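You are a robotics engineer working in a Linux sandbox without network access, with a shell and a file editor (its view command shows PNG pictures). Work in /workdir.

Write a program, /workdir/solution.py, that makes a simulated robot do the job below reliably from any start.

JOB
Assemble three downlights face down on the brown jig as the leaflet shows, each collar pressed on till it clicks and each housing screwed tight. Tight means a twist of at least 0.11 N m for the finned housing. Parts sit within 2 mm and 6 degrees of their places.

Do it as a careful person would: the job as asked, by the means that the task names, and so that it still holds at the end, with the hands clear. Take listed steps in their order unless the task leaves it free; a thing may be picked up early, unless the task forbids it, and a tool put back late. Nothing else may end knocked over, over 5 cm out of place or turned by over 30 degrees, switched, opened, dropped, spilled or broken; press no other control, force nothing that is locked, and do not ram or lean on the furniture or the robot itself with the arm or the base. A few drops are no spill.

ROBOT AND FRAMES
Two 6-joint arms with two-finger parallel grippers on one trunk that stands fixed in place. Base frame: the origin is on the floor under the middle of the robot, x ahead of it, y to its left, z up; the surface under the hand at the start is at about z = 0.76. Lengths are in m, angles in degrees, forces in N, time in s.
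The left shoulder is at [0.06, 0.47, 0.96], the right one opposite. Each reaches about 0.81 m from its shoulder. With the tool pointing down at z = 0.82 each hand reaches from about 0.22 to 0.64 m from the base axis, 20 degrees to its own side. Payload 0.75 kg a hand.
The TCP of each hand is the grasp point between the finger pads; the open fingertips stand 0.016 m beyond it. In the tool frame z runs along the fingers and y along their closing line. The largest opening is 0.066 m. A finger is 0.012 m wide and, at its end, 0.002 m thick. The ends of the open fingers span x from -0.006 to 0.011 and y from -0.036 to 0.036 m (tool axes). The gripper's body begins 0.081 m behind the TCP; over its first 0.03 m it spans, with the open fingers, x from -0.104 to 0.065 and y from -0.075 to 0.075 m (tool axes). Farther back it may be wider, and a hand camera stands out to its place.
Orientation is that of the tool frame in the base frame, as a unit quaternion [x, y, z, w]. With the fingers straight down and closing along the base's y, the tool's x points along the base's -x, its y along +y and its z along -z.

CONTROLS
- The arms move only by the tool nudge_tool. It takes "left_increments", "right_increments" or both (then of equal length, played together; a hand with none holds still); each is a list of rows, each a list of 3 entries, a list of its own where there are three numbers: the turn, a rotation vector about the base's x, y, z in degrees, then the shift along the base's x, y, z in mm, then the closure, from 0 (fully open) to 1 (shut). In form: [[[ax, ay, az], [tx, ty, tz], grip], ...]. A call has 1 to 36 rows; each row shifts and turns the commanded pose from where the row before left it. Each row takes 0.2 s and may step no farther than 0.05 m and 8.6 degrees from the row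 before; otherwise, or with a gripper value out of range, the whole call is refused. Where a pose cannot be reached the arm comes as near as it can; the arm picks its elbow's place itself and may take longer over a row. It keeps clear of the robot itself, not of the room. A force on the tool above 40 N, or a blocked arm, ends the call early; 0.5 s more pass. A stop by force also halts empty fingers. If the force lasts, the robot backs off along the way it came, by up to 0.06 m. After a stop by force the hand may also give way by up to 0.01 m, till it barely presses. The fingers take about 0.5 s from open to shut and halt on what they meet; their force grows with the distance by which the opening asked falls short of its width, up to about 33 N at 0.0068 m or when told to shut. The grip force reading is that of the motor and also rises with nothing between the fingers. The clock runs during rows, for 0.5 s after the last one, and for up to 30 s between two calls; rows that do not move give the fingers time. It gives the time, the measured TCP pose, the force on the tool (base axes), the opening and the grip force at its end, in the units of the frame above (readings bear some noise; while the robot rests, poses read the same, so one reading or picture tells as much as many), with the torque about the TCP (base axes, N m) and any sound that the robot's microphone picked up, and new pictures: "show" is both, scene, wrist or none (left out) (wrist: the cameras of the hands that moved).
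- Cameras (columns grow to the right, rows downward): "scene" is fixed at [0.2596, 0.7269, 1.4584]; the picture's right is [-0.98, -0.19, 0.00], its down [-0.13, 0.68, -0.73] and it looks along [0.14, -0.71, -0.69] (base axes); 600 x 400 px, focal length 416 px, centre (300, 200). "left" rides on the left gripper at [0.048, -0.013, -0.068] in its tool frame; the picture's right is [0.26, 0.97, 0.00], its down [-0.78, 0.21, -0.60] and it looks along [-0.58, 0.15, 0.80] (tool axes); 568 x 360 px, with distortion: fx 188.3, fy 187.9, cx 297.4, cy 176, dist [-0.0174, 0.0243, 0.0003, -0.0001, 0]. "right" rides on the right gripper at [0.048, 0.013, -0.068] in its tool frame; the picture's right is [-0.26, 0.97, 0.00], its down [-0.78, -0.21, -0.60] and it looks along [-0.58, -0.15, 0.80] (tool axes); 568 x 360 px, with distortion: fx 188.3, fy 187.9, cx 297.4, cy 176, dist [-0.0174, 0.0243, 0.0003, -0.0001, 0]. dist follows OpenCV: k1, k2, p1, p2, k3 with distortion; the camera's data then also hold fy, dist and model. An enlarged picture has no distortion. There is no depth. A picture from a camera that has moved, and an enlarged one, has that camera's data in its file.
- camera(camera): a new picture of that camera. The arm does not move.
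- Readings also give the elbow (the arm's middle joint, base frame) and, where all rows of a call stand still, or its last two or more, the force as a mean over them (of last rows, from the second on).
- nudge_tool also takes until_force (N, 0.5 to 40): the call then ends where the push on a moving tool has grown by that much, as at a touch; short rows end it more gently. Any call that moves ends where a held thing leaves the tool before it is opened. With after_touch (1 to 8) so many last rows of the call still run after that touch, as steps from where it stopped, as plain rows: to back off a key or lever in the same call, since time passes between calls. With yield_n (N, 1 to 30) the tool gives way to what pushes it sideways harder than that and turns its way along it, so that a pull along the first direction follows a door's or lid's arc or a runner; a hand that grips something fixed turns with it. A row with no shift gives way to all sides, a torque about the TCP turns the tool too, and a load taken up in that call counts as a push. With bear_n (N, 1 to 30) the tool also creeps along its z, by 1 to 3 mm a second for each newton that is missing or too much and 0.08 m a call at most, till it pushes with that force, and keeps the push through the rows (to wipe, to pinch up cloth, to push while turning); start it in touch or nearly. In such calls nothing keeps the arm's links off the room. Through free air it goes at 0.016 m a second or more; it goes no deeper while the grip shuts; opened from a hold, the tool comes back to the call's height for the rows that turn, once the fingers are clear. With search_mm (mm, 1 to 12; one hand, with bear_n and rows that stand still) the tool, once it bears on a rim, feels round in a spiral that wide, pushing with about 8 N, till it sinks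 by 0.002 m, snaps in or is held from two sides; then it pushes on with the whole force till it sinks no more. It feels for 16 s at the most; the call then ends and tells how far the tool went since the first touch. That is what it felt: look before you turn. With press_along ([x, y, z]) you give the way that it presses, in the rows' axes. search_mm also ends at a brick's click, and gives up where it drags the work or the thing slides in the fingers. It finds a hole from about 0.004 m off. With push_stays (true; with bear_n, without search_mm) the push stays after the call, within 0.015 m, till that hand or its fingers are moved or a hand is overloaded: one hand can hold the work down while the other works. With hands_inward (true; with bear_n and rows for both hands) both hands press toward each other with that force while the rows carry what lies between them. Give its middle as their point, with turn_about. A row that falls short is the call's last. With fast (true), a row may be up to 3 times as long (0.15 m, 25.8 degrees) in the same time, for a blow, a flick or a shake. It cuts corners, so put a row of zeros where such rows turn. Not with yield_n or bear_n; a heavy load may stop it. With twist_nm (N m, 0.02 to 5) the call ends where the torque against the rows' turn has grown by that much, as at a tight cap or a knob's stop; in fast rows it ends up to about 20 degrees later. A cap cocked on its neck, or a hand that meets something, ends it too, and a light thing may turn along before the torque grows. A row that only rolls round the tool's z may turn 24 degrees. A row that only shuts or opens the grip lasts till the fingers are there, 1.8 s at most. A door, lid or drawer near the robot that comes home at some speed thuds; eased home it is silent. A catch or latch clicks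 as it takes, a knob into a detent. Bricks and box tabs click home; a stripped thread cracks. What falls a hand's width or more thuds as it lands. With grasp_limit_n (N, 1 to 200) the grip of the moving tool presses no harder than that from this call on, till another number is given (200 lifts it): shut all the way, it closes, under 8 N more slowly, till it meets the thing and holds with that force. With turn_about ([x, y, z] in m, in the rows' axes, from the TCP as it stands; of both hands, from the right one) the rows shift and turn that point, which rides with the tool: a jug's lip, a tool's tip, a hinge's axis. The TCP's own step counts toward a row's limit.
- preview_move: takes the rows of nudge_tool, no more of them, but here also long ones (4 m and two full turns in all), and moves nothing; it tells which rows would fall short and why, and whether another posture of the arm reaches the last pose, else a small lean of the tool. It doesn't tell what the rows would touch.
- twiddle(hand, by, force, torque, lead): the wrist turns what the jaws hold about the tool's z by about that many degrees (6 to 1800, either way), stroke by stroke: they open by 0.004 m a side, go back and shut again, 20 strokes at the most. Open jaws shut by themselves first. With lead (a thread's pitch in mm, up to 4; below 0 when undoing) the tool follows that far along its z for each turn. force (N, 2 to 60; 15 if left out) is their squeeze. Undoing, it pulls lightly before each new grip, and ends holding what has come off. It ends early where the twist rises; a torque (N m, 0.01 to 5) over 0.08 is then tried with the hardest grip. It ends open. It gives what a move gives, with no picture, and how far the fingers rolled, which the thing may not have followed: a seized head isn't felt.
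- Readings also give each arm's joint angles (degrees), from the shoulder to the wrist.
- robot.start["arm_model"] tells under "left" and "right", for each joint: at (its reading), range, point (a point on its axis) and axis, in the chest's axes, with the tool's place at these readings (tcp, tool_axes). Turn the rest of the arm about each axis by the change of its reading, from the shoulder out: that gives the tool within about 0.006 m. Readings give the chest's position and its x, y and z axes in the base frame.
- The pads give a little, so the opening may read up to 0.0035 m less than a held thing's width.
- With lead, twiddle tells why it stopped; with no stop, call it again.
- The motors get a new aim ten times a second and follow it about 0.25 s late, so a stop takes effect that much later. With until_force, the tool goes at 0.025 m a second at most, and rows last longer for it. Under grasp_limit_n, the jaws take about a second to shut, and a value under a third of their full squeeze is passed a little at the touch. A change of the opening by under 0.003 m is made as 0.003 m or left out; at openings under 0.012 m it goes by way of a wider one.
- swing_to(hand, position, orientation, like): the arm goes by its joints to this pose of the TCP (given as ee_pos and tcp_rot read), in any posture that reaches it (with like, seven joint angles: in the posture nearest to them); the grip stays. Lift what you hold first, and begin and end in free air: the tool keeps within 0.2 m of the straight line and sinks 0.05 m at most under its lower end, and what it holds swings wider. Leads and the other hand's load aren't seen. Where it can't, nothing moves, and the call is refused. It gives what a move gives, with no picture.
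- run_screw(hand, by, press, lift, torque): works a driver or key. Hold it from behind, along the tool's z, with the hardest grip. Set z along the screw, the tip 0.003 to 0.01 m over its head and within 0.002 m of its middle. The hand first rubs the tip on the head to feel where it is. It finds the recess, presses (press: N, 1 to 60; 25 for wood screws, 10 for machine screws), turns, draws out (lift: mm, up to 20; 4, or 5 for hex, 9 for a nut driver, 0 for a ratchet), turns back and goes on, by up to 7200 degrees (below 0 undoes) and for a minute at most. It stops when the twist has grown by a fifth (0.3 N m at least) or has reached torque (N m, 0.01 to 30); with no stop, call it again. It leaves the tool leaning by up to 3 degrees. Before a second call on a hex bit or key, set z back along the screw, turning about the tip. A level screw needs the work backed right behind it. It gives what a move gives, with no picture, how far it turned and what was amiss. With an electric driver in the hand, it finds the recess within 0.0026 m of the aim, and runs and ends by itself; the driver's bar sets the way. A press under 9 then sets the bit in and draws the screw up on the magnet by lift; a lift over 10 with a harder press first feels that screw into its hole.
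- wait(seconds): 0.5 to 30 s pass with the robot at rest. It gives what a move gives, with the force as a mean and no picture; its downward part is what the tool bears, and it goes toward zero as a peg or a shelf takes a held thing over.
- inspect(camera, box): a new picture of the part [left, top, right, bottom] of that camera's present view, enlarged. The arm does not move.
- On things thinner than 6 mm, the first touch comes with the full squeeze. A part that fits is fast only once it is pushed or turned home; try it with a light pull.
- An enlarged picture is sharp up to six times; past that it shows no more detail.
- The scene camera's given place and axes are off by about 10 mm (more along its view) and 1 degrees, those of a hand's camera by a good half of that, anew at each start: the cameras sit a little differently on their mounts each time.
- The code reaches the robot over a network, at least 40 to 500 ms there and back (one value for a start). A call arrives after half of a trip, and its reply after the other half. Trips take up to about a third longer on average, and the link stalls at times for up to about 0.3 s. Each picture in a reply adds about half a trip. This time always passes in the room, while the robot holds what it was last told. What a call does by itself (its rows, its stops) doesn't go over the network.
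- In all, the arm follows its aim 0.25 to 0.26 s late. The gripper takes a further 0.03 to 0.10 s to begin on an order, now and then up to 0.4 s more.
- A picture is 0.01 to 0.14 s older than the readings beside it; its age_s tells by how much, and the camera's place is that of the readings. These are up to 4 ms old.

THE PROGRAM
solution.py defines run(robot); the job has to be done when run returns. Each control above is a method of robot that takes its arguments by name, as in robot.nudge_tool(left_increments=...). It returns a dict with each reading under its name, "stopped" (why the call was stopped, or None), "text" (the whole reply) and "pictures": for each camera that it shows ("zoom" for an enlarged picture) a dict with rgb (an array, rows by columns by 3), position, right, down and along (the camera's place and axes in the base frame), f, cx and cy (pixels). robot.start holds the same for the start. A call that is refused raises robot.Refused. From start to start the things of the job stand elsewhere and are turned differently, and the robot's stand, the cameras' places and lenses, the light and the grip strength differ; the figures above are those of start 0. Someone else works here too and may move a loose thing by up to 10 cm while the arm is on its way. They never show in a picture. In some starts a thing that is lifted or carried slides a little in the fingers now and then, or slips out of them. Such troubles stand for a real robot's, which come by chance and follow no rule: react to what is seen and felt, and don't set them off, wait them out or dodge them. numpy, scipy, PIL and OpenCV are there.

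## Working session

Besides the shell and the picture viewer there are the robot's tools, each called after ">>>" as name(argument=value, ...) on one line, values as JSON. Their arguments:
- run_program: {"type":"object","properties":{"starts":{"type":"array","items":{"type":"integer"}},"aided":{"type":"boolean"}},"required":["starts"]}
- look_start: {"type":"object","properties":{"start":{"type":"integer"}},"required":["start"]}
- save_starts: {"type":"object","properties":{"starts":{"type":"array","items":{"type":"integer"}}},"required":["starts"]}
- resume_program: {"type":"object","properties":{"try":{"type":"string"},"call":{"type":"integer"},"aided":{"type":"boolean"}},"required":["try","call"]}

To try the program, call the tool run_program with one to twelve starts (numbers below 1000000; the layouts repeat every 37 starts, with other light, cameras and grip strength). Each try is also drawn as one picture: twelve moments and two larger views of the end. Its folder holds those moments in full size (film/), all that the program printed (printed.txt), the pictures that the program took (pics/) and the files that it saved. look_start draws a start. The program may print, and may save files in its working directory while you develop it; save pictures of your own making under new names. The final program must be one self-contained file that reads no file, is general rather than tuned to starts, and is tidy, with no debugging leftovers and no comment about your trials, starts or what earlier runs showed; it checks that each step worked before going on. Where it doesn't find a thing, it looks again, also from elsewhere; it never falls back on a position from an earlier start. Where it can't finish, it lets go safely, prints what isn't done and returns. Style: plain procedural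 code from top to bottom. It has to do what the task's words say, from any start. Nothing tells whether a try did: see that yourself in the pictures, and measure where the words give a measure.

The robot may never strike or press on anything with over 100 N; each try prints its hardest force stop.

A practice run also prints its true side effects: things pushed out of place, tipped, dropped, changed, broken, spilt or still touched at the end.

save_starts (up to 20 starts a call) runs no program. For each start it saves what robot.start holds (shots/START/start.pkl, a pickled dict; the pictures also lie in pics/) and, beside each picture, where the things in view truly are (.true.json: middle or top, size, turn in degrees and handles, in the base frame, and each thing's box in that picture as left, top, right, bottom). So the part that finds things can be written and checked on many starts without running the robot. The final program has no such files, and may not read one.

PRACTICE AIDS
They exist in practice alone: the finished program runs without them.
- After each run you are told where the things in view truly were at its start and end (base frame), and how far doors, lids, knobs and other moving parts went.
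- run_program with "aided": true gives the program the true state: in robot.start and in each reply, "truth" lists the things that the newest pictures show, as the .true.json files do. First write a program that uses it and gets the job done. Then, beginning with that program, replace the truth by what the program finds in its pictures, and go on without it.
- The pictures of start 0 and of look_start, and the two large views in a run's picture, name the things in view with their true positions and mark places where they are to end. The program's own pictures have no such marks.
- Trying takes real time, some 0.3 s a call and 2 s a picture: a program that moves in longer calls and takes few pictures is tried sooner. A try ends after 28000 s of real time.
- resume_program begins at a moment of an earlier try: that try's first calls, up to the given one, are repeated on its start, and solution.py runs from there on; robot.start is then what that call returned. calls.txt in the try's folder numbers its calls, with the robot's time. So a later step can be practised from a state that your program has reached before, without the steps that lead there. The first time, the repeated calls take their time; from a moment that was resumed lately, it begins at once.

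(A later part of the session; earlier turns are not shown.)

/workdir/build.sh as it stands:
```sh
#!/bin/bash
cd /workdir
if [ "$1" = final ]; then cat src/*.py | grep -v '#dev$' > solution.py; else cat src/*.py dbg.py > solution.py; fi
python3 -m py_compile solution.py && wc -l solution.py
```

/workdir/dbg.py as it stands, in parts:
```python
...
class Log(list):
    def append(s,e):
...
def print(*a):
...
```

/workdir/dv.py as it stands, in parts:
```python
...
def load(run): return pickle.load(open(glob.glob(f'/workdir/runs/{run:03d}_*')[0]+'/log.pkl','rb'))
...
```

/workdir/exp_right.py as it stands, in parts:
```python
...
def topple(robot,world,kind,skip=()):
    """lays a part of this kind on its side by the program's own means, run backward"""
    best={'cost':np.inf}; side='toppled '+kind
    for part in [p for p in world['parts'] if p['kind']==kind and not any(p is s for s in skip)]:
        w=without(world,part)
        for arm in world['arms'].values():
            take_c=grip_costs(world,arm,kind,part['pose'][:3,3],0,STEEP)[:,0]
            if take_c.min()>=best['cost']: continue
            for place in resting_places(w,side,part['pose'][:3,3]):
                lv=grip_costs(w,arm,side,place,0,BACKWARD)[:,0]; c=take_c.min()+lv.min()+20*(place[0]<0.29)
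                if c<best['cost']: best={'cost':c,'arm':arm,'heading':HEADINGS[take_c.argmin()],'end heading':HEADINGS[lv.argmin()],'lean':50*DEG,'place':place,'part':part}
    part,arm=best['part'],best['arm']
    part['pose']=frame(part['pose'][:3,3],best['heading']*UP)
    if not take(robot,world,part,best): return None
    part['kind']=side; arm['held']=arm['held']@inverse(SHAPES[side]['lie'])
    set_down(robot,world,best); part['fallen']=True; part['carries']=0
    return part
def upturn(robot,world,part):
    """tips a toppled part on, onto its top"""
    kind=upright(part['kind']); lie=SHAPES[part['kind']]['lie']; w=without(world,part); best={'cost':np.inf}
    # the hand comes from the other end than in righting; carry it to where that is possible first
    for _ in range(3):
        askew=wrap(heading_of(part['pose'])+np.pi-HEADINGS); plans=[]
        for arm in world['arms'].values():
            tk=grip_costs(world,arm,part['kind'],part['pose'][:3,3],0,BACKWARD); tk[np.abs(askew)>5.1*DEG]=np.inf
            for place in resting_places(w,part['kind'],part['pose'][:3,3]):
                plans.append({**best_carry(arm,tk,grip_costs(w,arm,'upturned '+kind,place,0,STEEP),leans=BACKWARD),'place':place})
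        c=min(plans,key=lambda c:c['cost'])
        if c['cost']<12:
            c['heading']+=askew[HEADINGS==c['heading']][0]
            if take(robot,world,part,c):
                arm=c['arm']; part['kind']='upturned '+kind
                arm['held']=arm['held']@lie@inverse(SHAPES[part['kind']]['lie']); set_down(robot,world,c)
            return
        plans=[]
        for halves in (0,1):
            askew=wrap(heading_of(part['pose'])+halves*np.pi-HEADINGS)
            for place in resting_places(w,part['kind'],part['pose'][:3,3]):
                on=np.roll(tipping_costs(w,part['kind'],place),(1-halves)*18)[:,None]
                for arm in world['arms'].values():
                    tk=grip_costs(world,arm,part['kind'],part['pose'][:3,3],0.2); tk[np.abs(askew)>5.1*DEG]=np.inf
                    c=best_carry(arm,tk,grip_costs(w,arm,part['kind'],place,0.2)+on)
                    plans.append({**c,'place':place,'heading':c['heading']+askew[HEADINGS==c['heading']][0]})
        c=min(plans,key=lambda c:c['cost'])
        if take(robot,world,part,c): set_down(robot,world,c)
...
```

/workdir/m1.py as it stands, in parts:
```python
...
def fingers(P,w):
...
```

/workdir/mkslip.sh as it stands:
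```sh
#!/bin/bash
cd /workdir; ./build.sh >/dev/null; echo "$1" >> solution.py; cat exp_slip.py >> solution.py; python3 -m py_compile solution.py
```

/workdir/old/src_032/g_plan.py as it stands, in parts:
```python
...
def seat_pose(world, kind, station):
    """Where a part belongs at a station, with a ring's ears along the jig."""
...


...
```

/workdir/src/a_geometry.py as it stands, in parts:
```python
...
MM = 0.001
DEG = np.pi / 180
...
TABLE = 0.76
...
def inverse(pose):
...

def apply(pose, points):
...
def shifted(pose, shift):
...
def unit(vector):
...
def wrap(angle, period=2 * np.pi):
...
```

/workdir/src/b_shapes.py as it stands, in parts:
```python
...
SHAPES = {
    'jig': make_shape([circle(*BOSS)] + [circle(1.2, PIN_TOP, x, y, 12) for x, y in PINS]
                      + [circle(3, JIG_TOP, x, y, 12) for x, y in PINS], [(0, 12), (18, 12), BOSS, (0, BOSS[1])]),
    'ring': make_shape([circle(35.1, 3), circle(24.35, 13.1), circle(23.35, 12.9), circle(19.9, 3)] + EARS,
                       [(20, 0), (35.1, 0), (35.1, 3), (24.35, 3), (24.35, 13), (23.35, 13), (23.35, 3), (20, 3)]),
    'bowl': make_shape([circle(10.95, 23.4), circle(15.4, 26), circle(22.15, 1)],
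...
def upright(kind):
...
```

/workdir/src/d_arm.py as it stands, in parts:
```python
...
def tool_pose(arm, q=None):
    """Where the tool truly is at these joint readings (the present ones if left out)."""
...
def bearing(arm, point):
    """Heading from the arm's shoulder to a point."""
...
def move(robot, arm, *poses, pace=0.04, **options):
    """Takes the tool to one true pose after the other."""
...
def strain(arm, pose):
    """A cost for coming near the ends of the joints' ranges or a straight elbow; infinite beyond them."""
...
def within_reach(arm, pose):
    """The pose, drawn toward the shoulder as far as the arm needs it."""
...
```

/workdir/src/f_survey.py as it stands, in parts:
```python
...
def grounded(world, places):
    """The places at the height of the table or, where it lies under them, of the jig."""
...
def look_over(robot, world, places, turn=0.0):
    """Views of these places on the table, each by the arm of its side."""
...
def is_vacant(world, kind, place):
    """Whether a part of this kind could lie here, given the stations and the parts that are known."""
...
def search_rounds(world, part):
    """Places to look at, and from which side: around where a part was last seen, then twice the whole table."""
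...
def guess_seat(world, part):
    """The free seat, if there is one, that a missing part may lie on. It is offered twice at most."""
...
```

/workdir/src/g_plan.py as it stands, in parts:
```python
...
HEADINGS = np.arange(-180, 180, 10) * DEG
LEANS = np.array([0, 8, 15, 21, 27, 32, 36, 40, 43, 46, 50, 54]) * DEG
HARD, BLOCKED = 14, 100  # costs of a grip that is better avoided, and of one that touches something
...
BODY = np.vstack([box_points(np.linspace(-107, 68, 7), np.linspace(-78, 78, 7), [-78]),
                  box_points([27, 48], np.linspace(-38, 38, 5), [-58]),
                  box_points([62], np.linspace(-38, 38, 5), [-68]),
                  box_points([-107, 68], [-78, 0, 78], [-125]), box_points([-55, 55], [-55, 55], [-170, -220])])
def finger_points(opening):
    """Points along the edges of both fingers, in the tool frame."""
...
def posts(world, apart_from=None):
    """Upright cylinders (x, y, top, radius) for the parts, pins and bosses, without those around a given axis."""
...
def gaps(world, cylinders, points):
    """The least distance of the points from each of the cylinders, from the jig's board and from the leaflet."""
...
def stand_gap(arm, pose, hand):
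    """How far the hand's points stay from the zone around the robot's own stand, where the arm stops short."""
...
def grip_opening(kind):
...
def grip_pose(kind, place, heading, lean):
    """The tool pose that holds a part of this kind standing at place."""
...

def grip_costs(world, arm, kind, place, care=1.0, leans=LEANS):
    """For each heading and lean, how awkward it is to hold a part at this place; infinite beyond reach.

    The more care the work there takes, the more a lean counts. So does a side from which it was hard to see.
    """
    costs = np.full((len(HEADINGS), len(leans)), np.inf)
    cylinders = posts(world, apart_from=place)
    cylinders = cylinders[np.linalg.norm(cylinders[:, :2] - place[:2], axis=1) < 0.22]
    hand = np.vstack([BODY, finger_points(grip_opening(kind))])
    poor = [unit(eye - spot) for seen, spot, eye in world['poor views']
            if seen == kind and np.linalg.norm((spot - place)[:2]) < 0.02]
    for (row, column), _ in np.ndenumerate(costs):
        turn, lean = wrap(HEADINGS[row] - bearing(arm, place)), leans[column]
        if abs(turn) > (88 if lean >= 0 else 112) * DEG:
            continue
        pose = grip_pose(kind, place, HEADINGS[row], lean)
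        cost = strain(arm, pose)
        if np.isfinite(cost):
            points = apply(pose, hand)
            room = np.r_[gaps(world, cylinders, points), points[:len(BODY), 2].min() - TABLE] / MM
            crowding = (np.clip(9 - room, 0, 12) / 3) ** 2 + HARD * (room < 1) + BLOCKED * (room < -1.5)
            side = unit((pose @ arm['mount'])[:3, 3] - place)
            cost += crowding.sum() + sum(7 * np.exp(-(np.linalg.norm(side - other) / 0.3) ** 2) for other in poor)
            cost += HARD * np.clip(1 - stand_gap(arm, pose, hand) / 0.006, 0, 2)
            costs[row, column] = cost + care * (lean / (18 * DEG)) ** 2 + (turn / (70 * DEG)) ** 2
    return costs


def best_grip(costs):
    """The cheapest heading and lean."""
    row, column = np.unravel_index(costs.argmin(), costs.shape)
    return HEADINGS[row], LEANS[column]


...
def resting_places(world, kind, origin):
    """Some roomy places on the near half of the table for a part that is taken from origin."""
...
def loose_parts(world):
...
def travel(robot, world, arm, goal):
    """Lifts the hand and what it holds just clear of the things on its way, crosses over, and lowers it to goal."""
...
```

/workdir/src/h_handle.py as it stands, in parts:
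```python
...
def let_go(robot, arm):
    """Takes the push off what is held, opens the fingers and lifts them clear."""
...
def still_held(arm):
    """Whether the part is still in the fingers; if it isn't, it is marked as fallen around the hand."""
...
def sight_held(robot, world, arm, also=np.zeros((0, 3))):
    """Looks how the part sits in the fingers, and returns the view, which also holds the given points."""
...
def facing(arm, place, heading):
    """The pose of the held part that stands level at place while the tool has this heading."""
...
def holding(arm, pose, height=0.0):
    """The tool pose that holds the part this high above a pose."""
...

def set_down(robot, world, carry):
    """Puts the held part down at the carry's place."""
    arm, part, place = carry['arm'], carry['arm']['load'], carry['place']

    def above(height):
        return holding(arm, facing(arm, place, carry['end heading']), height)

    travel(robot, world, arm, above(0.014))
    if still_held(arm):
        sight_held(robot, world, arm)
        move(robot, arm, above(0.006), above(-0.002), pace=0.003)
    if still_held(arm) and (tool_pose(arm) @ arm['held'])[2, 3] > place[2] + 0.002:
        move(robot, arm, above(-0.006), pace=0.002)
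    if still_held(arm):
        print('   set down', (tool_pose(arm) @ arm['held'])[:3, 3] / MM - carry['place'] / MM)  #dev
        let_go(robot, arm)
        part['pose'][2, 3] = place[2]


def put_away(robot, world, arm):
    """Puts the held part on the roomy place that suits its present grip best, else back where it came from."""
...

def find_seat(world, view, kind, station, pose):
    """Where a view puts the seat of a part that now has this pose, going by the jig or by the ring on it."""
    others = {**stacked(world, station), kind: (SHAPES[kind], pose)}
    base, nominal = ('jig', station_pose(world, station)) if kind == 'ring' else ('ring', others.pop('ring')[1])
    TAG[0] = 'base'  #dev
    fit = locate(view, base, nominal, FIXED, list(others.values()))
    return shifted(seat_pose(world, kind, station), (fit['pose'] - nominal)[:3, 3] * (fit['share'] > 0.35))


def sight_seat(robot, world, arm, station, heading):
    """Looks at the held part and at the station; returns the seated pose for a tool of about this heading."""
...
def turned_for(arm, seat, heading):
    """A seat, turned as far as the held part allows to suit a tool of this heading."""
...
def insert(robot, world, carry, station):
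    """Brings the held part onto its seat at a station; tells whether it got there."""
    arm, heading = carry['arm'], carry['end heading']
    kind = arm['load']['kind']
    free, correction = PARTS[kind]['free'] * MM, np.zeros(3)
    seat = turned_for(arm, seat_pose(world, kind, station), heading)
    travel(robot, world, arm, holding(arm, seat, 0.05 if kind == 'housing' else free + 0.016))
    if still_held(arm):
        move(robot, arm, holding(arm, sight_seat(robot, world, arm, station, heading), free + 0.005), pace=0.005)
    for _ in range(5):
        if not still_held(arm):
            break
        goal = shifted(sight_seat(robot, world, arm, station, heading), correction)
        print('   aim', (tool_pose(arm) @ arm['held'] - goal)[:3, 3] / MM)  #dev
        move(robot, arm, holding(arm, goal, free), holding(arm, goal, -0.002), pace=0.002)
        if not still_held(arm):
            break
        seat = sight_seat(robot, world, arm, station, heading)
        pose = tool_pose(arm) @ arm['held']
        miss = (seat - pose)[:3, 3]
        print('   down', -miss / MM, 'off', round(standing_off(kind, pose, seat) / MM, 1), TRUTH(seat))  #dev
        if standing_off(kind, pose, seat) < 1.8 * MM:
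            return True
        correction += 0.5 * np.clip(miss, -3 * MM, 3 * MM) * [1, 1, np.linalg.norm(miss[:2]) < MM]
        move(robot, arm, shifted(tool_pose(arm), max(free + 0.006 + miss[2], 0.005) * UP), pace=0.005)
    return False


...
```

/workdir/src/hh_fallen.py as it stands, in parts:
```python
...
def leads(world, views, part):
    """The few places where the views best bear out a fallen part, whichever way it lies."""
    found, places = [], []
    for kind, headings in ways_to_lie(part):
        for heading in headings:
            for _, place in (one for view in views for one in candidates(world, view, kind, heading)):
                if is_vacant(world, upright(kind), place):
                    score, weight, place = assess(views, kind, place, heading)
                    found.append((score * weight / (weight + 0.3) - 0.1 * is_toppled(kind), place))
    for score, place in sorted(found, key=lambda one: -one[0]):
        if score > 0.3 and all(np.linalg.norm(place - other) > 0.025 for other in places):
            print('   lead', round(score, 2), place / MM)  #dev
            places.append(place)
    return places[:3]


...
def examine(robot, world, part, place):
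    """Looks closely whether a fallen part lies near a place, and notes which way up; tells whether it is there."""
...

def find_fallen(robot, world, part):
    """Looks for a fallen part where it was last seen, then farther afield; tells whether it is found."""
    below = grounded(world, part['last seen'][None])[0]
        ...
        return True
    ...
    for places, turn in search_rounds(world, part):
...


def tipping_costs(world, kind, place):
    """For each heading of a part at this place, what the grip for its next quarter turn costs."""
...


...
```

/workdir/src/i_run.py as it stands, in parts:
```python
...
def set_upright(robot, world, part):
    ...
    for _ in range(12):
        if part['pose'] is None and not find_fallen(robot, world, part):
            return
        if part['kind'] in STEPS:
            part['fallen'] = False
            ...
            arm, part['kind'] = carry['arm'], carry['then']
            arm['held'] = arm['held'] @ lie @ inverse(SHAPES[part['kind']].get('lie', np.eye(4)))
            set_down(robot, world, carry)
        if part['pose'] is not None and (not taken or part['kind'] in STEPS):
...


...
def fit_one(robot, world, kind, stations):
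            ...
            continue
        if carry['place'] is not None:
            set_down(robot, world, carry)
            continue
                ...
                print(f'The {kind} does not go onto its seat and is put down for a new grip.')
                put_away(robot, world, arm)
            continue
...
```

```bash
cd /workdir && sed -n '/lets fall a bowl/,+32p' runs/068_start2004/dev.txt | grep -v " base " | cut -c1-170; echo;  sed -n '/lets fall a housing/,+60p' runs/068_start2004/dev.txt | grep -v "examine\|POOR\| base " | cut -c1-170 | head -40; python3 - <<'E'
import pickle,numpy as np
np.set_printoptions(precision=0,suppress=True,linewidth=200)
L=pickle.load(open('runs/068_start2001/log.pkl','rb'))
n=0
for e in L:
    if e[0]=='follow' and e[6]=='ring' and e[7] in('insert','travel') and n<9:
        n+=1; print(e[7],e[5],np.degrees(e[2][-1]),np.degrees(e[4]))
E
```

```text
The test lets fall a bowl in insert [532. -77. 785.] t=468.7 call=257 cpu=83
The bowl has slipped out of the fingers.
   lost at 0.0205 [ 0.53 -0.08  0.82] t=469.6 call=258 cpu=83
The fallen bowl is looked for.
     examine  bowl 0.8 [ 0.69 -0.21 -0.42  0.01 -0.04 -0.  ]
     examine  bowl 0.86 [-0.03 -0.03  0.06  0.04  0.03  0.  ]
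   way bowl [0.86 0.8 ] [532.5  -76.49 774.88] 0 tilt 0 rin(520,-75,12-25,t0,y90) bow(520,-75,15-41,t0)
The verdict bowl ready rin(520,-75,12-25,t0,y90) bow(520,-75,15-41,t0) t=502.2 call=276 cpu=85
bowl [ 0.53 -0.08  0.77] right 2.1 [40. 40. 15.] None t=502.2 call=276 cpu=87
     fetch  bowl 0.79 [ 0.62 -0.28 -0.26 -0.03 -0.05 -0.01]
     fetch  bowl 0.81 [ 0.28 -0.01  0.   -0.05 -0.16 -0.01]
   width 0.0308 [-0.22  0.51  0.63  0.09 -0.09  0.18]
     held  bowl 0.81 [ 0.11 -0.2  -0.05  0.18  0.1  -0.  ]
     held  bowl 0.82 [-0.02  0.    0.03 -0.01 -0.02  0.  ]
   aim [-0.3  -1.15 14.94]
     held  bowl 0.82 [-0.28 -0.05  0.15 -0.02  0.36  0.  ]
   down [ 0.23  0.21 -0.24] off -0.2 rin(520,-75,12-25,t0,y90) bow(520,-75,15-41,t0)
     after  bowl 0.74 [ 0.11  0.07 -0.15  0.05 -0.08  0.  ]
   after [ 0.11  0.07 -0.15] off -0.1 rin(521,-75,12-25,t0,y90) bow(520,-75,15-41,t0)
bowl [0.63 0.37 0.76] left 3.2 [-10. -40.  15.] None t=528.8 call=293 cpu=90
     fetch  bowl 0.94 [-0.89  0.1   1.07  0.02 -0.1   0.  ]
     fetch  bowl 0.94 [-0.05  0.2   0.17 -0.02  0.02 -0.  ]
   width 0.0308 [0.26 0.12 0.59 0.04 0.18 0.01]
     held  bowl 0.92 [ 0.39 -0.36  0.16 -0.13  0.34  0.  ]
     held  bowl 0.89 [ 0.04  0.02 -0.01  0.07 -0.07  0.  ]
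   aim [ 0.43 -0.16 17.9 ]
     held  bowl 0.83 [-0.3   0.19  0.03  0.45  0.61 -0.  ]

The test lets fall a housing in travel [ 672. -165.  854.] t=1537.9 call=781 cpu=221
The housing has slipped out of the fingers.
   lost at 0.0422 [ 0.59 -0.14  0.92] t=1538.8 call=782 cpu=221
   way housing [0.12 0.05] [ 580.23 -137.74  759.57] -3 tilt 0 
   way toppled housing [0.35 0.29] [ 607.18 -140.51  760.49] 91 tilt 0 
   way upturned housing [0.23 0.14] [ 610.59 -145.49  760.5 ] 0 tilt 0 
The fallen housing is looked for.
   lead 0.6 [ 673.02 -163.73  760.  ]
   lead 0.45 [723.34  -3.18 760.  ]
   lead 0.45 [722.32 -65.99 760.  ]
   lead 0.38 [725.    22.53 760.  ]
   lead 0.36 [722.91 -37.44 760.  ]
   way housing [0.97 0.96] [ 672.   -164.9   760.01] 4 tilt 0 hou(660,-163,0-62,t0,y4)
   way toppled housing [0.45 0.45] [ 655.67 -156.68  759.36] 5 tilt 0 hou(660,-163,0-62,t0,y4)
   way upturned housing [0.4  0.39] [ 675.58 -162.97  759.13] 0 tilt 1 hou(660,-163,0-62,t0,y4)
The verdict housing ready hou(660,-163,0-62,t0,y4) t=1618.6 call=800 cpu=300
housing [ 0.67 -0.16  0.76] right 8.7 [30. 10. 27.] None t=1618.6 call=800 cpu=301
     fetch  housing 0.96 [-0.01  0.    0.06 -0.01  0.02 -0.01]
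     fetch  housing 0.96 [-0.06  0.15  0.29  0.   -0.01  0.02]
   miss [-1.15 -0.06 -2.11]
   width 0.0532 [-0.01 -0.34  0.49  0.31 -0.15 -0.12]
   STOPPED stopped in row 5 (right hand): the held thing left the tool; the commanded pose is now the measured one
The housing has slipped out of the fingers.
   lost at 0.0429 [ 0.67 -0.17  0.89] t=1651.2 call=810 cpu=302
   way housing [0.95 0.95] [ 670.39 -168.97  760.2 ] 1 tilt 0 hou(658,-168,0-62,t0,y1)
travel True [ 32.  56.  55.   1.  67. -52.] [ 31.  56.  54.   0.  67. -52.]
travel False [ 40.  75.  18.   3.  90. -12.] [ 40.  75.  19.   3.  90. -12.]
travel False [ 40.  84.  -0.   3.  98. -12.] [ 40.  77.   7.   3.  95. -12.]
insert False [ 41.  85.  -0.   1.  95. -12.] [ 41.  78.   9.   0.  90. -12.]
insert False [ 41.  87.  -0.   0.  93. -11.] [ 41.  79.  12.   0.  86. -11.]
insert False [ 41.  79.  11.   0.  87. -11.] [ 41.  78.  10.   1.  88. -11.]
insert True [ 41.  87.  -0.   0.  93. -11.] [ 41.  77.   6.   0.  91. -12.]
insert False [ 41.  80.  -0.   0.  95. -12.] [ 41.  79.   2.   0.  94. -12.]
insert False [ 41.  87.  -0.   0.  93. -11.] [ 41.  79.  11.   1.  87. -11.]
```

```bash
cd /workdir && python3 - <<'E'
import pickle,numpy as np,glob
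rows=[]
for f in sorted(glob.glob('runs/04[4-9]*/log.pkl')+glob.glob('runs/068*/log.pkl')):
    try: L=pickle.load(open(f,'rb'))
    except Exception as e: continue
    for e in L:
        if e[0]=='follow' and e[7] in('insert','set_down','descend','press_home'):
            rows.append((np.degrees(e[2][1:,2].min()),np.degrees(e[2][-1,2]),np.degrees(e[2][1:,1].max()),f.split('/')[1],e[7],e[6],e[5]))
rows.sort(key=lambda r:r[0]); print(len(rows))
for r in rows[:34]: print(np.round(r[:3]),*r[3:])
E
```

```text
1347
[-0. -0. 85.] 068_start2001 insert ring False
[-0. -0. 87.] 068_start2001 insert ring False
[-0. -0. 87.] 068_start2001 insert ring True
[-0. -0. 80.] 068_start2001 insert ring False
[-0. -0. 87.] 068_start2001 insert ring False
[-0. -0. 87.] 068_start2001 insert ring True
[-0. -0. 79.] 068_start2001 insert ring False
[-0. -0. 87.] 068_start2001 insert ring True
[-0. -0. 84.] 047_start60 insert lens False
[-0. -0. 85.] 047_start60 insert lens False
[-0. -0. 82.] 047_start60 insert lens False
[-0.  5. 84.] 047_start60 insert lens False
[-0. -0. 82.] 047_start60 insert lens False
[-0. -0. 90.] 068_start2004 set_down ring False
[-0. -0. 90.] 068_start2004 set_down ring False
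[ 2. 10. 82.] 047_start60 insert lens False
[ 6.  6. 79.] 068_start2001 insert ring False
[ 8.  8. 79.] 047_start60 insert lens False
[ 9. 15. 79.] 047_start60 insert lens False
[10. 10. 79.] 068_start2001 insert ring False
[11. 11. 79.] 068_start2001 insert ring False
[14. 32. 76.] 047_start60 insert lens False
[14. 14. 77.] 047_start60 insert lens False
[23. 28. 68.] 068_start2004 insert housing False
[24. 24. 77.] 047_start60 descend None False
[24. 24. 77.] 047_start60 descend None False
[24. 25. 77.] 047_start60 descend None False
[25. 25. 77.] 047_start60 descend None False
[25. 25. 76.] 047_start60 descend None False
[25. 25. 76.] 047_start60 descend None False
[25. 26. 77.] 047_start60 descend None False
[25. 25. 77.] 047_start60 descend None False
[25. 30. 67.] 047_start66 insert housing False
[26. 26. 76.] 047_start60 descend None False
```

```bash
cd /workdir && python3 - <<'E'
import pickle,numpy as np,glob
np.set_printoptions(precision=0,suppress=True,linewidth=200)
Q=[];N=[]
for f in sorted(glob.glob('runs/04[0-9]*/log.pkl')+glob.glob('runs/06[4-8]*/log.pkl')):
    try: L=pickle.load(open(f,'rb'))
    except Exception as e: continue
    for e in L:
        if e[0]=='follow' and e[7] in('insert','set_down'): Q.append(np.degrees(e[2][-1])); N.append((f.split('/')[1],e[7],e[6]))
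Q=np.array(Q); ok=(Q[:,1]<80.8)&(Q[:,2]>15)&(Q[:,2]<158)&(abs(Q[:,3])<115)&(Q[:,4]>9)&(Q[:,4]<118)&(abs(Q[:,5])<160)
import collections
print(len(Q),collections.Counter(n for n,o in zip(N,ok) if not o)); print(Q[ok].min(0),Q[ok].max(0))
E
python3 - <<'E'
p='/workdir/src/g_plan.py'; s=open(p).read()
old=s[s.index('def grip_costs('):s.index('def best_grip(')]
new='''def surroundings(world, kind, place):
    """The points of a hand that is opened for a part of this kind, and the cylinders around the part's place."""
    cylinders = posts(world, apart_from=place)
    near = np.linalg.norm(cylinders[:, :2] - place[:2], axis=1) < 0.22
    return np.vstack([BODY, finger_points(grip_opening(kind))]), cylinders[near]


def pose_cost(world, arm, pose, hand, cylinders):
    """How awkward a tool pose is for the arm's joints and among the things around; infinite beyond reach."""
    cost = strain(arm, pose)
    if not np.isfinite(cost):
        return cost
    points = apply(pose, hand)
    room = np.r_[gaps(world, cylinders, points), points[:len(BODY), 2].min() - TABLE] / MM
    crowding = (np.clip(9 - room, 0, 12) / 3) ** 2 + HARD * (room < 1) + BLOCKED * (room < -1.5)
    return cost + crowding.sum() + HARD * np.clip(1 - stand_gap(arm, pose, hand) / 0.006, 0, 2)


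def grip_costs(world, arm, kind, place, care=1.0, leans=LEANS):
    """For each heading and lean, how awkward it is to hold a part at this place; infinite beyond reach.

    The more care the work there takes, the more a lean counts. So does a side from which it was hard to see.
    """
    costs, around = np.full((len(HEADINGS), len(leans)), np.inf), surroundings(world, kind, place)
    poor = [unit(eye - spot) for seen, spot, eye in world['poor views']
            if seen == kind and np.linalg.norm((spot - place)[:2]) < 0.02]
    for (row, column), _ in np.ndenumerate(costs):
        turn, lean = wrap(HEADINGS[row] - bearing(arm, place)), leans[column]
        if abs(turn) <= (88 if lean >= 0 else 112) * DEG:
            pose = grip_pose(kind, place, HEADINGS[row], lean)
            side = unit((pose @ arm['mount'])[:3, 3] - place)
            unclear = sum(7 * np.exp(-(np.linalg.norm(side - other) / 0.3) ** 2) for other in poor)
            costs[row, column] = (pose_cost(world, arm, pose, *around) + unclear
                                  + care * (lean / (18 * DEG)) ** 2 + (turn / (70 * DEG)) ** 2)
    return costs


'''
s=s.replace(old,new); open(p,'w').write(s)

p='/workdir/src/h_handle.py'; s=open(p).read()
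old=s[s.index('def set_down('):s.index('def find_seat(')]
new='''def can_hold(arm, pose):
    """Whether the arm can bring the part to a pose, as it sits in the fingers."""
    return np.isfinite(strain(arm, holding(arm, pose)))


def best_spot(world, arm):
    """The roomy place and the heading that suit the present grip best; else the place that the part came from."""
    part, spots = arm['load'], []
    for place in resting_places(world, part['kind'], tool_pose(arm)[:3, 3]) + [part['last seen']]:
        around = surroundings(world, part['kind'], place)
        for turn in np.arange(-80, 81, 10) * DEG:
            heading = bearing(arm, place) + turn
            cost = pose_cost(world, arm, holding(arm, facing(arm, place, heading)), *around)
            spots.append((cost + (turn / (70 * DEG)) ** 2 + HARD * (place is part['last seen']), place, heading))
    return min(spots, key=lambda spot: spot[0])[1:]


def set_down(robot, world, arm, place, heading):
    """Puts the held part down at a place, or at a better one if that has got out of reach."""
    part = arm['load']

    def above(height):
        return holding(arm, facing(arm, place, heading), height)

    if not can_hold(arm, facing(arm, place, heading)):
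        place, heading = best_spot(world, arm)
    travel(robot, world, arm, above(0.014))
    if still_held(arm):
        sight_held(robot, world, arm)
        move(robot, arm, above(0.006), above(-0.002), pace=0.003)
    if still_held(arm) and (tool_pose(arm) @ arm['held'])[2, 3] > place[2] + 0.002:
        move(robot, arm, above(-0.006), pace=0.002)
    if still_held(arm):
        print('   set down', (tool_pose(arm) @ arm['held'])[:3, 3] / MM - place / MM)  #dev
        let_go(robot, arm)
        part['pose'][2, 3] = place[2]


'''
s=s.replace(old,new)
s=s.replace('''    seat = turned_for(arm, seat_pose(world, kind, station), heading)
    travel(robot, world, arm, holding(arm, seat, 0.05 if kind == 'housing' else free + 0.016))
    if still_held(arm):
        move(robot, arm, holding(arm, sight_seat(robot, world, arm, station, heading), free + 0.005), pace=0.005)
    for _ in range(5):
        if not still_held(arm):
            break
        goal = shifted(sight_seat(robot, world, arm, station, heading), correction)
''','''    seat = turned_for(arm, seat_pose(world, kind, station), heading)
    if not can_hold(arm, seat):
        return False
    travel(robot, world, arm, holding(arm, seat, 0.05 if kind == 'housing' else free + 0.016))
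    if still_held(arm):
        seat = sight_seat(robot, world, arm, station, heading)
        move(robot, arm, within_reach(arm, holding(arm, seat, free + 0.005)), pace=0.005)
    for _ in range(5):
        if not still_held(arm):
            break
        goal = shifted(sight_seat(robot, world, arm, station, heading), correction)
        if not can_hold(arm, goal):
            break
''')
open(p,'w').write(s)

p='/workdir/src/i_run.py'; s=open(p).read()
s=s.replace("set_down(robot, world, carry)","set_down(robot, world, carry['arm'], carry['place'], carry['end heading'])")
s=s.replace("put_away(robot, world, arm)","set_down(robot, world, arm, *best_spot(world, arm))")
s=s.replace('''            arm['held'] = arm['held'] @ lie @ inverse(SHAPES[part['kind']].get('lie', np.eye(4)))
            set_down(robot, world, carry['arm'],''','''            arm['held'] = arm['held'] @ lie @ inverse(SHAPES[part['kind']].get('lie', np.eye(4)))
            set_down(robot, world, arm,''')
s=s.replace('''        if carry['place'] is not None:
            set_down(robot, world, carry['arm'],''','''        if carry['place'] is not None:
            set_down(robot, world, arm,''')
open(p,'w').write(s)

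p='/workdir/src/hh_fallen.py'; s=open(p).read()
old=s[s.index('def find_fallen('):s.index('def tipping_costs(')]
new='''def places_to_examine(robot, world, part):
    """Yields places where a fallen part may lie: under where it was lost, where views suggest, on other parts."""
    kind, lost = upright(part['kind']), part['last seen']
    seat, below = guess_seat(world, part), grounded(world, lost[None])[0]
    if seat is not None or is_vacant(world, kind, below):
        yield below if seat is None else seat[:3, 3]
    print(f'The fallen {kind} is looked for.')
    for places, turn in search_rounds(world, part):
        yield from leads(world, look_over(robot, world, places, turn), part)
    for other in loose_parts(world):
        if upright(other['kind']) != kind and np.linalg.norm(other['pose'][:2, 3] - lost[:2]) < 0.13:
            yield other['pose'][:3, 3]


'''
s=s.replace(old,new)
s=s.replace('''                if is_vacant(world, upright(kind), place):
''','''                if is_vacant(world, upright(kind), place) and gaps(world, np.zeros((0, 4)), place[None])[-1] > 0.012:
''')
open(p,'w').write(s)
p='/workdir/src/i_run.py'; s=open(p).read()
s=s.replace('''        if part['pose'] is None and not find_fallen(robot, world, part):
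            return
''','''        places = places_to_examine(robot, world, part)
        if part['pose'] is None and not any(examine(robot, world, part, place) for place in places):
            return
''')
open(p,'w').write(s)
import re
p='/workdir/exp_right.py'; s=open(p).read()
s=s.replace("set_down(robot,world,best)","set_down(robot,world,best['arm'],best['place'],best['end heading'])").replace("set_down(robot,world,c)","set_down(robot,world,c['arm'],c['place'],c['end heading'])")
open(p,'w').write(s)
E
cd /workdir; grep -n "put_away\|find_fallen" src/*.py
```

```text
1642 Counter({('068_start2001', 'insert', 'ring'): 11, ('047_start60', 'insert', 'lens'): 8, ('068_start2004', 'set_down', 'ring'): 2})
[ -78.   32.   15. -105.   27. -154.] [ 78.  77. 124. 111. 109. 139.]
```

```bash
cd /workdir && ./mkslip.sh "SEED=0; KINDS=STEPS; P_TRAVEL=0.16; P_INSERT=0.04"
```

```text
(no output)
```

>>> run_program(starts=[2001,2002,2003,2005], aided=true)

```text
start 2001: the program ran to its end; ended at 1723 s after 800 calls; force stops 0; side effects: none; picture: runs/069_start2001/film.png
truly, at the start (base frame, m): trim ring middle [0.317, 0.157, 0.766], turned 82.0 degrees; small bowl middle [0.536, 0.165, 0.773], turned -80.0 degrees; spot lens middle [0.401, -0.121, 0.765], turned -166.0 degrees; led module middle [0.665, -0.129, 0.765], turned -8.0 degrees; trim ring middle [0.33, 0.035, 0.766], turned -166.0 degrees; small bowl middle [0.605, 0.163, 0.773], turned 85.0 degrees; led module middle [0.513, -0.297, 0.765], turned 75.0 degrees; trim ring middle [0.573, 0.265, 0.766], turned -173.0 degrees; small bowl middle [0.466, 0.353, 0.773], turned 76.0 degrees; led module middle [0.596, -0.402, 0.765], turned -141.0 degrees; small collar middle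 [0.327, -0.338, 0.771], turned 119.0 degrees; finned housing middle [0.673, -0.47, 0.791], turned -33.0 degrees; small collar middle [0.64, -0.205, 0.771], turned -4.0 degrees; finned housing middle [0.43, -0.451, 0.791], turned -73.0 degrees; small collar middle [0.395, -0.216, 0.771], turned -23.0 degrees; finned housing middle [0.41, -0.34, 0.791], turned -19.0 degrees
truly, at the end (base frame, m): trim ring middle [0.52, -0.075, 0.778], turned 90.0 degrees; small bowl middle [0.52, 0.039, 0.788], turned -90.0 degrees; spot lens middle [0.52, -0.19, 0.804], turned 174.0 degrees; trim ring middle [0.52, -0.189, 0.778], turned -89.0 degrees; small bowl middle [0.52, -0.075, 0.788], turned 26.0 degrees; led module middle [0.52, -0.19, 0.817], turned 85.0 degrees; trim ring middle [0.52, 0.039, 0.778], turned 90.0 degrees; small bowl middle [0.52, -0.19, 0.788], turned 6.0 degrees; finned housing middle [0.52, -0.189, 0.806], turned 180.0 degrees; finned housing middle [0.52, 0.039, 0.806], turned -178.0 degrees; small collar middle [0.52, -0.19, 0.805], turned -32.0 degrees; finned housing middle [0.52, -0.075, 0.806], turned -179.0 degrees; wide downlight housing middle [0.709, 0.522, 0.777], turned -90.0 degrees
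The test lets fall a ring in travel [ 509. -169.  801.] t=210.8 call=107 cpu=47
The ring has slipped out of the fingers.
The verdict ring ready rin(503,-179,7-46,t14,y-95) t=219.8 call=112 cpu=49
The ring does not go onto its seat and is put down for a new grip.
The test lets fall a ring in travel [573. 237. 803.] t=304.1 call=154 cpu=56
The ring has slipped out of the fingers.
The fallen ring is looked for.
The verdict ring ready rin(572,243,0-13,t0,y-176) t=328.9 call=170 cpu=58
The test lets fall a ring in travel [312.  73. 773.] t=387.5 call=201 cpu=61
The ring has slipped out of the fingers.
The fallen ring is looked for.
The verdict ring ready rin(313,62,0-13,t0,y76) t=445.9 call=225 cpu=65
The test lets fall a bowl in travel [357. -35. 795.] t=625.5 call=309 cpu=84
The bowl has slipped out of the fingers.
The fallen bowl is looked for.
The verdict bowl ready bow(310,-5,0-26,t0) t=690.6 call=337 cpu=88
All three downlights are assembled.

start 2002: the program ran to its end; ended at 1865 s after 912 calls; force stops 0; side effects: none; picture: runs/069_start2002/film.png
truly, at the start (base frame, m): trim ring middle [0.334, 0.187, 0.766], turned -79.0 degrees; small bowl middle [0.274, 0.279, 0.773], turned -99.0 degrees; led module middle [0.582, -0.058, 0.765], turned -96.0 degrees; trim ring middle [0.354, -0.053, 0.766], turned 70.0 degrees; small bowl middle [0.45, 0.215, 0.773], turned 48.0 degrees; led module middle [0.322, -0.402, 0.765], turned 86.0 degrees; trim ring middle [0.515, 0.119, 0.766], turned -92.0 degrees; small bowl middle [0.619, 0.331, 0.773], turned 116.0 degrees; spot lens middle [0.51, -0.365, 0.765], turned -138.0 degrees; led module middle [0.257, -0.073, 0.765], turned 112.0 degrees; small collar middle [0.259, -0.298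, 0.771], turned 151.0 degrees; finned housing middle [0.349, -0.244, 0.791], turned 128.0 degrees; small collar middle [0.489, -0.442, 0.771], turned 167.0 degrees; finned housing middle [0.606, -0.442, 0.791], turned 43.0 degrees; small collar middle [0.629, -0.225, 0.771], turned -132.0 degrees; finned housing middle [0.29, -0.513, 0.791], turned -105.0 degrees
truly, at the end (base frame, m): trim ring middle [0.47, -0.24, 0.778], turned -90.0 degrees; small bowl middle [0.47, -0.126, 0.788], turned -142.0 degrees; trim ring middle [0.47, -0.126, 0.778], turned 91.0 degrees; small bowl middle [0.47, -0.24, 0.788], turned -18.0 degrees; trim ring middle [0.47, -0.01, 0.778], turned -89.0 degrees; small bowl middle [0.47, -0.01, 0.788], turned 79.0 degrees; spot lens middle [0.47, -0.125, 0.804], turned -113.0 degrees; led module middle [0.47, -0.126, 0.817], turned 89.0 degrees; finned housing middle [0.47, -0.24, 0.806], turned -61.0 degrees; small collar middle [0.47, -0.126, 0.805], turned -157.0 degrees; finned housing middle [0.47, -0.01, 0.806], turned -86.0 degrees; finned housing middle [0.47, -0.126, 0.806], turned 126.0 degrees; wide downlight housing middle [0.659, 0.472, 0.777], turned -90.0 degrees
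The test lets fall a bowl in travel [276. 282. 781.] t=289.4 call=175 cpu=60
The bowl has slipped out of the fingers.
The fallen bowl is looked for.
The verdict bowl ready bow(273,280,0-26,t0) t=321.9 call=198 cpu=63
The test lets fall a bowl in travel [403. 143. 781.] t=396.2 call=241 cpu=70
The bowl has slipped out of the fingers.
The fallen bowl is looked for.
The verdict bowl ready bow(401,138,0-26,t0) t=440.4 call=267 cpu=73
The test lets fall a collar in travel [ 261. -296.  843.] t=663.3 call=406 cpu=93
The collar has slipped out of the fingers.
The fallen collar is looked for.
The verdict collar ready col(253,-294,0-23,t0) t=743.1 call=429 cpu=172
The test lets fall a collar in travel [ 578. -146.  797.] t=812.3 call=465 cpu=174
The collar has slipped out of the fingers.
The fallen collar is looked for.
The verdict collar ready col(576,-152,0-23,t0) t=890.1 call=488 cpu=255
The test lets fall a led in travel [532. -29. 830.] t=1009.2 call=557 cpu=267
The led has slipped out of the fingers.
The upturned led is being set upright.
The upturned led is being set upright.
The fallen led is looked for.
The upturned led is being set upright.
The upturned led is being set upright.
The toppled led is being set upright.
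The toppled led is being set upright.
The verdict led ready mod(308,18,0-9,t0) t=1321.1 call=666 cpu=395
The test lets fall a housing in insert [473.  -6. 819.] t=1530.9 call=767 cpu=402
The housing has slipped out of the fingers.
The verdict housing ready rin(470,-9,12-25,t0,y-91) bow(470,-10,15-41,t0) col(470,-10,34-57,t0) hou(470,-9,19-81,t0,y93) mod(471,-10,52-61,t0) t=1537.9 call=772 cpu=418
All three downlights are assembled.

start 2003: the program ran to its end; ended at 1596 s after 904 calls; force stops 0; side effects: none; picture: runs/069_start2003/film.png
truly, at the start (base frame, m): trim ring middle [0.351, 0.099, 0.766], turned -58.0 degrees; small bowl middle [0.351, 0.314, 0.773], turned -14.0 degrees; spot lens middle [0.381, -0.066, 0.765], turned -168.0 degrees; led module middle [0.411, -0.209, 0.765], turned -65.0 degrees; trim ring middle [0.474, 0.196, 0.766], turned -90.0 degrees; small bowl middle [0.432, 0.381, 0.773], turned 126.0 degrees; led module middle [0.316, -0.353, 0.765], turned -43.0 degrees; trim ring middle [0.586, 0.134, 0.766], turned 109.0 degrees; small bowl middle [0.331, 0.208, 0.773], turned 10.0 degrees; led module middle [0.546, -0.45, 0.765], turned -27.0 degrees; small collar middle [0.42, -0.007, 0.771], turned -86.0 degrees; finned housing middle [0.326, -0.442, 0.791], turned 114.0 degrees; small collar middle [0.65, -0.338, 0.771], turned -45.0 degrees; finned housing middle [0.426, -0.427, 0.791], turned 43.0 degrees; small collar middle [0.58, -0.333, 0.771], turned 147.0 degrees; finned housing middle [0.63, -0.444, 0.791], turned -110.0 degrees
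truly, at the end (base frame, m): trim ring middle [0.52, -0.19, 0.778], turned -90.0 degrees; small bowl middle [0.52, -0.19, 0.788], turned -3.0 degrees; spot lens middle [0.519, -0.19, 0.804], turned 168.0 degrees; led module middle [0.519, -0.075, 0.817], turned -64.0 degrees; trim ring middle [0.52, 0.04, 0.778], turned -91.0 degrees; small bowl middle [0.52, 0.04, 0.788], turned 144.0 degrees; trim ring middle [0.52, -0.076, 0.778], turned 91.0 degrees; small bowl middle [0.52, -0.075, 0.788], turned -19.0 degrees; small collar middle [0.52, -0.075, 0.805], turned -96.0 degrees; finned housing middle [0.52, -0.19, 0.806], turned -48.0 degrees; finned housing middle [0.52, 0.04, 0.806], turned -69.0 degrees; small collar middle [0.52, -0.19, 0.805], turned 162.0 degrees; finned housing middle [0.52, -0.076, 0.806], turned 111.0 degrees; wide downlight housing middle [0.709, 0.522, 0.777], turned -90.0 degrees
The test lets fall a bowl in travel [395. -80. 787.] t=407.7 call=236 cpu=71
The bowl has slipped out of the fingers.
The fallen bowl is looked for.
The verdict bowl ready len(381,-66,0-10,t0) bow(395,-74,-2-37,t14) t=570.2 call=360 cpu=86
The lens does not sit right and is fitted anew.
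The lens is missing and is looked for.
The test lets fall a led in insert [ 514. -194.  812.] t=999.4 call=609 cpu=138
The test lets fall a led in insert [513. -80. 815.] t=1026.2 call=629 cpu=142
The test lets fall a housing in insert [512.  37. 805.] t=1294.7 call=766 cpu=155
All three downlights are assembled.

start 2005: the program ran to its end; ended at 2010 s after 891 calls; force stops 0; side effects: none; picture: runs/069_start2005/film.png
truly, at the start (base frame, m): trim ring middle [0.342, -0.021, 0.766], turned 5.0 degrees; small bowl middle [0.394, 0.167, 0.773], turned -147.0 degrees; led module middle [0.665, -0.147, 0.765], turned 160.0 degrees; trim ring middle [0.437, 0.272, 0.766], turned 123.0 degrees; small bowl middle [0.522, 0.375, 0.773], turned 40.0 degrees; led module middle [0.409, 0.066, 0.765], turned 129.0 degrees; trim ring middle [0.569, 0.208, 0.766], turned -68.0 degrees; small bowl middle [0.422, 0.436, 0.773], turned -61.0 degrees; spot lens middle [0.375, -0.196, 0.765], turned -61.0 degrees; led module middle [0.436, -0.047, 0.765], turned -85.0 degrees; small collar middle [0.397, -0.256, 0.771], turned 127.0 degrees; finned housing middle [0.333, -0.483, 0.791], turned -130.0 degrees; small collar middle [0.508, -0.456, 0.771], turned -97.0 degrees; finned housing middle [0.522, -0.364, 0.791], turned 11.0 degrees; small collar middle [0.618, -0.286, 0.771], turned 98.0 degrees; finned housing middle [0.719, -0.218, 0.791], turned 91.0 degrees
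truly, at the end (base frame, m): trim ring middle [0.52, -0.19, 0.778], turned 91.0 degrees; small bowl middle [0.52, -0.19, 0.788], turned 163.0 degrees; trim ring middle [0.52, -0.075, 0.778], turned 90.0 degrees; led module middle [0.52, -0.074, 0.817], turned 109.0 degrees; trim ring middle [0.52, 0.04, 0.778], turned -90.0 degrees; small bowl middle [0.52, -0.075, 0.788], turned -148.0 degrees; spot lens middle [0.52, -0.075, 0.804], turned -62.0 degrees; small collar middle [0.52, -0.19, 0.805], turned 128.0 degrees; finned housing middle [0.52, 0.04, 0.806], turned -176.0 degrees; finned housing middle [0.52, -0.075, 0.806], turned -138.0 degrees; finned housing middle [0.52, -0.19, 0.806], turned -119.0 degrees
The test lets fall a ring in travel [419. -70. 796.] t=207.5 call=104 cpu=47
The ring has slipped out of the fingers.
The fallen ring is looked for.
The verdict ring ready rin(407,-84,-3-25,t8,y35) t=242.7 call=123 cpu=52
The test lets fall a bowl in travel [530.  75. 801.] t=440.7 call=217 cpu=71
The bowl has slipped out of the fingers.
The verdict bowl ready rin(521,40,12-25,t0,y-90) bow(520,40,15-41,t0) t=448.4 call=222 cpu=71
The test lets fall a bowl in travel [487. -47. 797.] t=607.1 call=301 cpu=82
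The bowl has slipped out of the fingers.
The fallen bowl is looked for.
The verdict bowl ready bow(470,-61,10-43,t6) t=653.9 call=323 cpu=88
The test lets fall a lens in travel [ 514. -169.  814.] t=710.7 call=352 cpu=95
The lens has slipped out of the fingers.
The fallen lens is looked for.
The verdict lens ready len(464,-181,12-22,t0) t=789.3 call=373 cpu=166
The test lets fall a collar in travel [ 630. -272.  830.] t=998.1 call=474 cpu=187
The collar has slipped out of the fingers.
The fallen collar is looked for.
The verdict collar ready col(618,-288,0-23,t0) t=1084.4 call=497 cpu=266
The test lets fall a collar in travel [322. -66. 813.] t=1173.8 call=534 cpu=270
The collar has slipped out of the fingers.
The verdict collar ready col(310,-80,0-23,t0) t=1185.7 call=541 cpu=285
The test lets fall a housing in travel [ 336. -344.  778.] t=1563.5 call=708 cpu=307
The housing has slipped out of the fingers.
The verdict housing ready hou(305,-290,0-62,t0,y-35) t=1571.2 call=713 cpu=320
The test lets fall a housing in insert [ 532. -176.  802.] t=1857.0 call=830 cpu=329
All three downlights are assembled.
```

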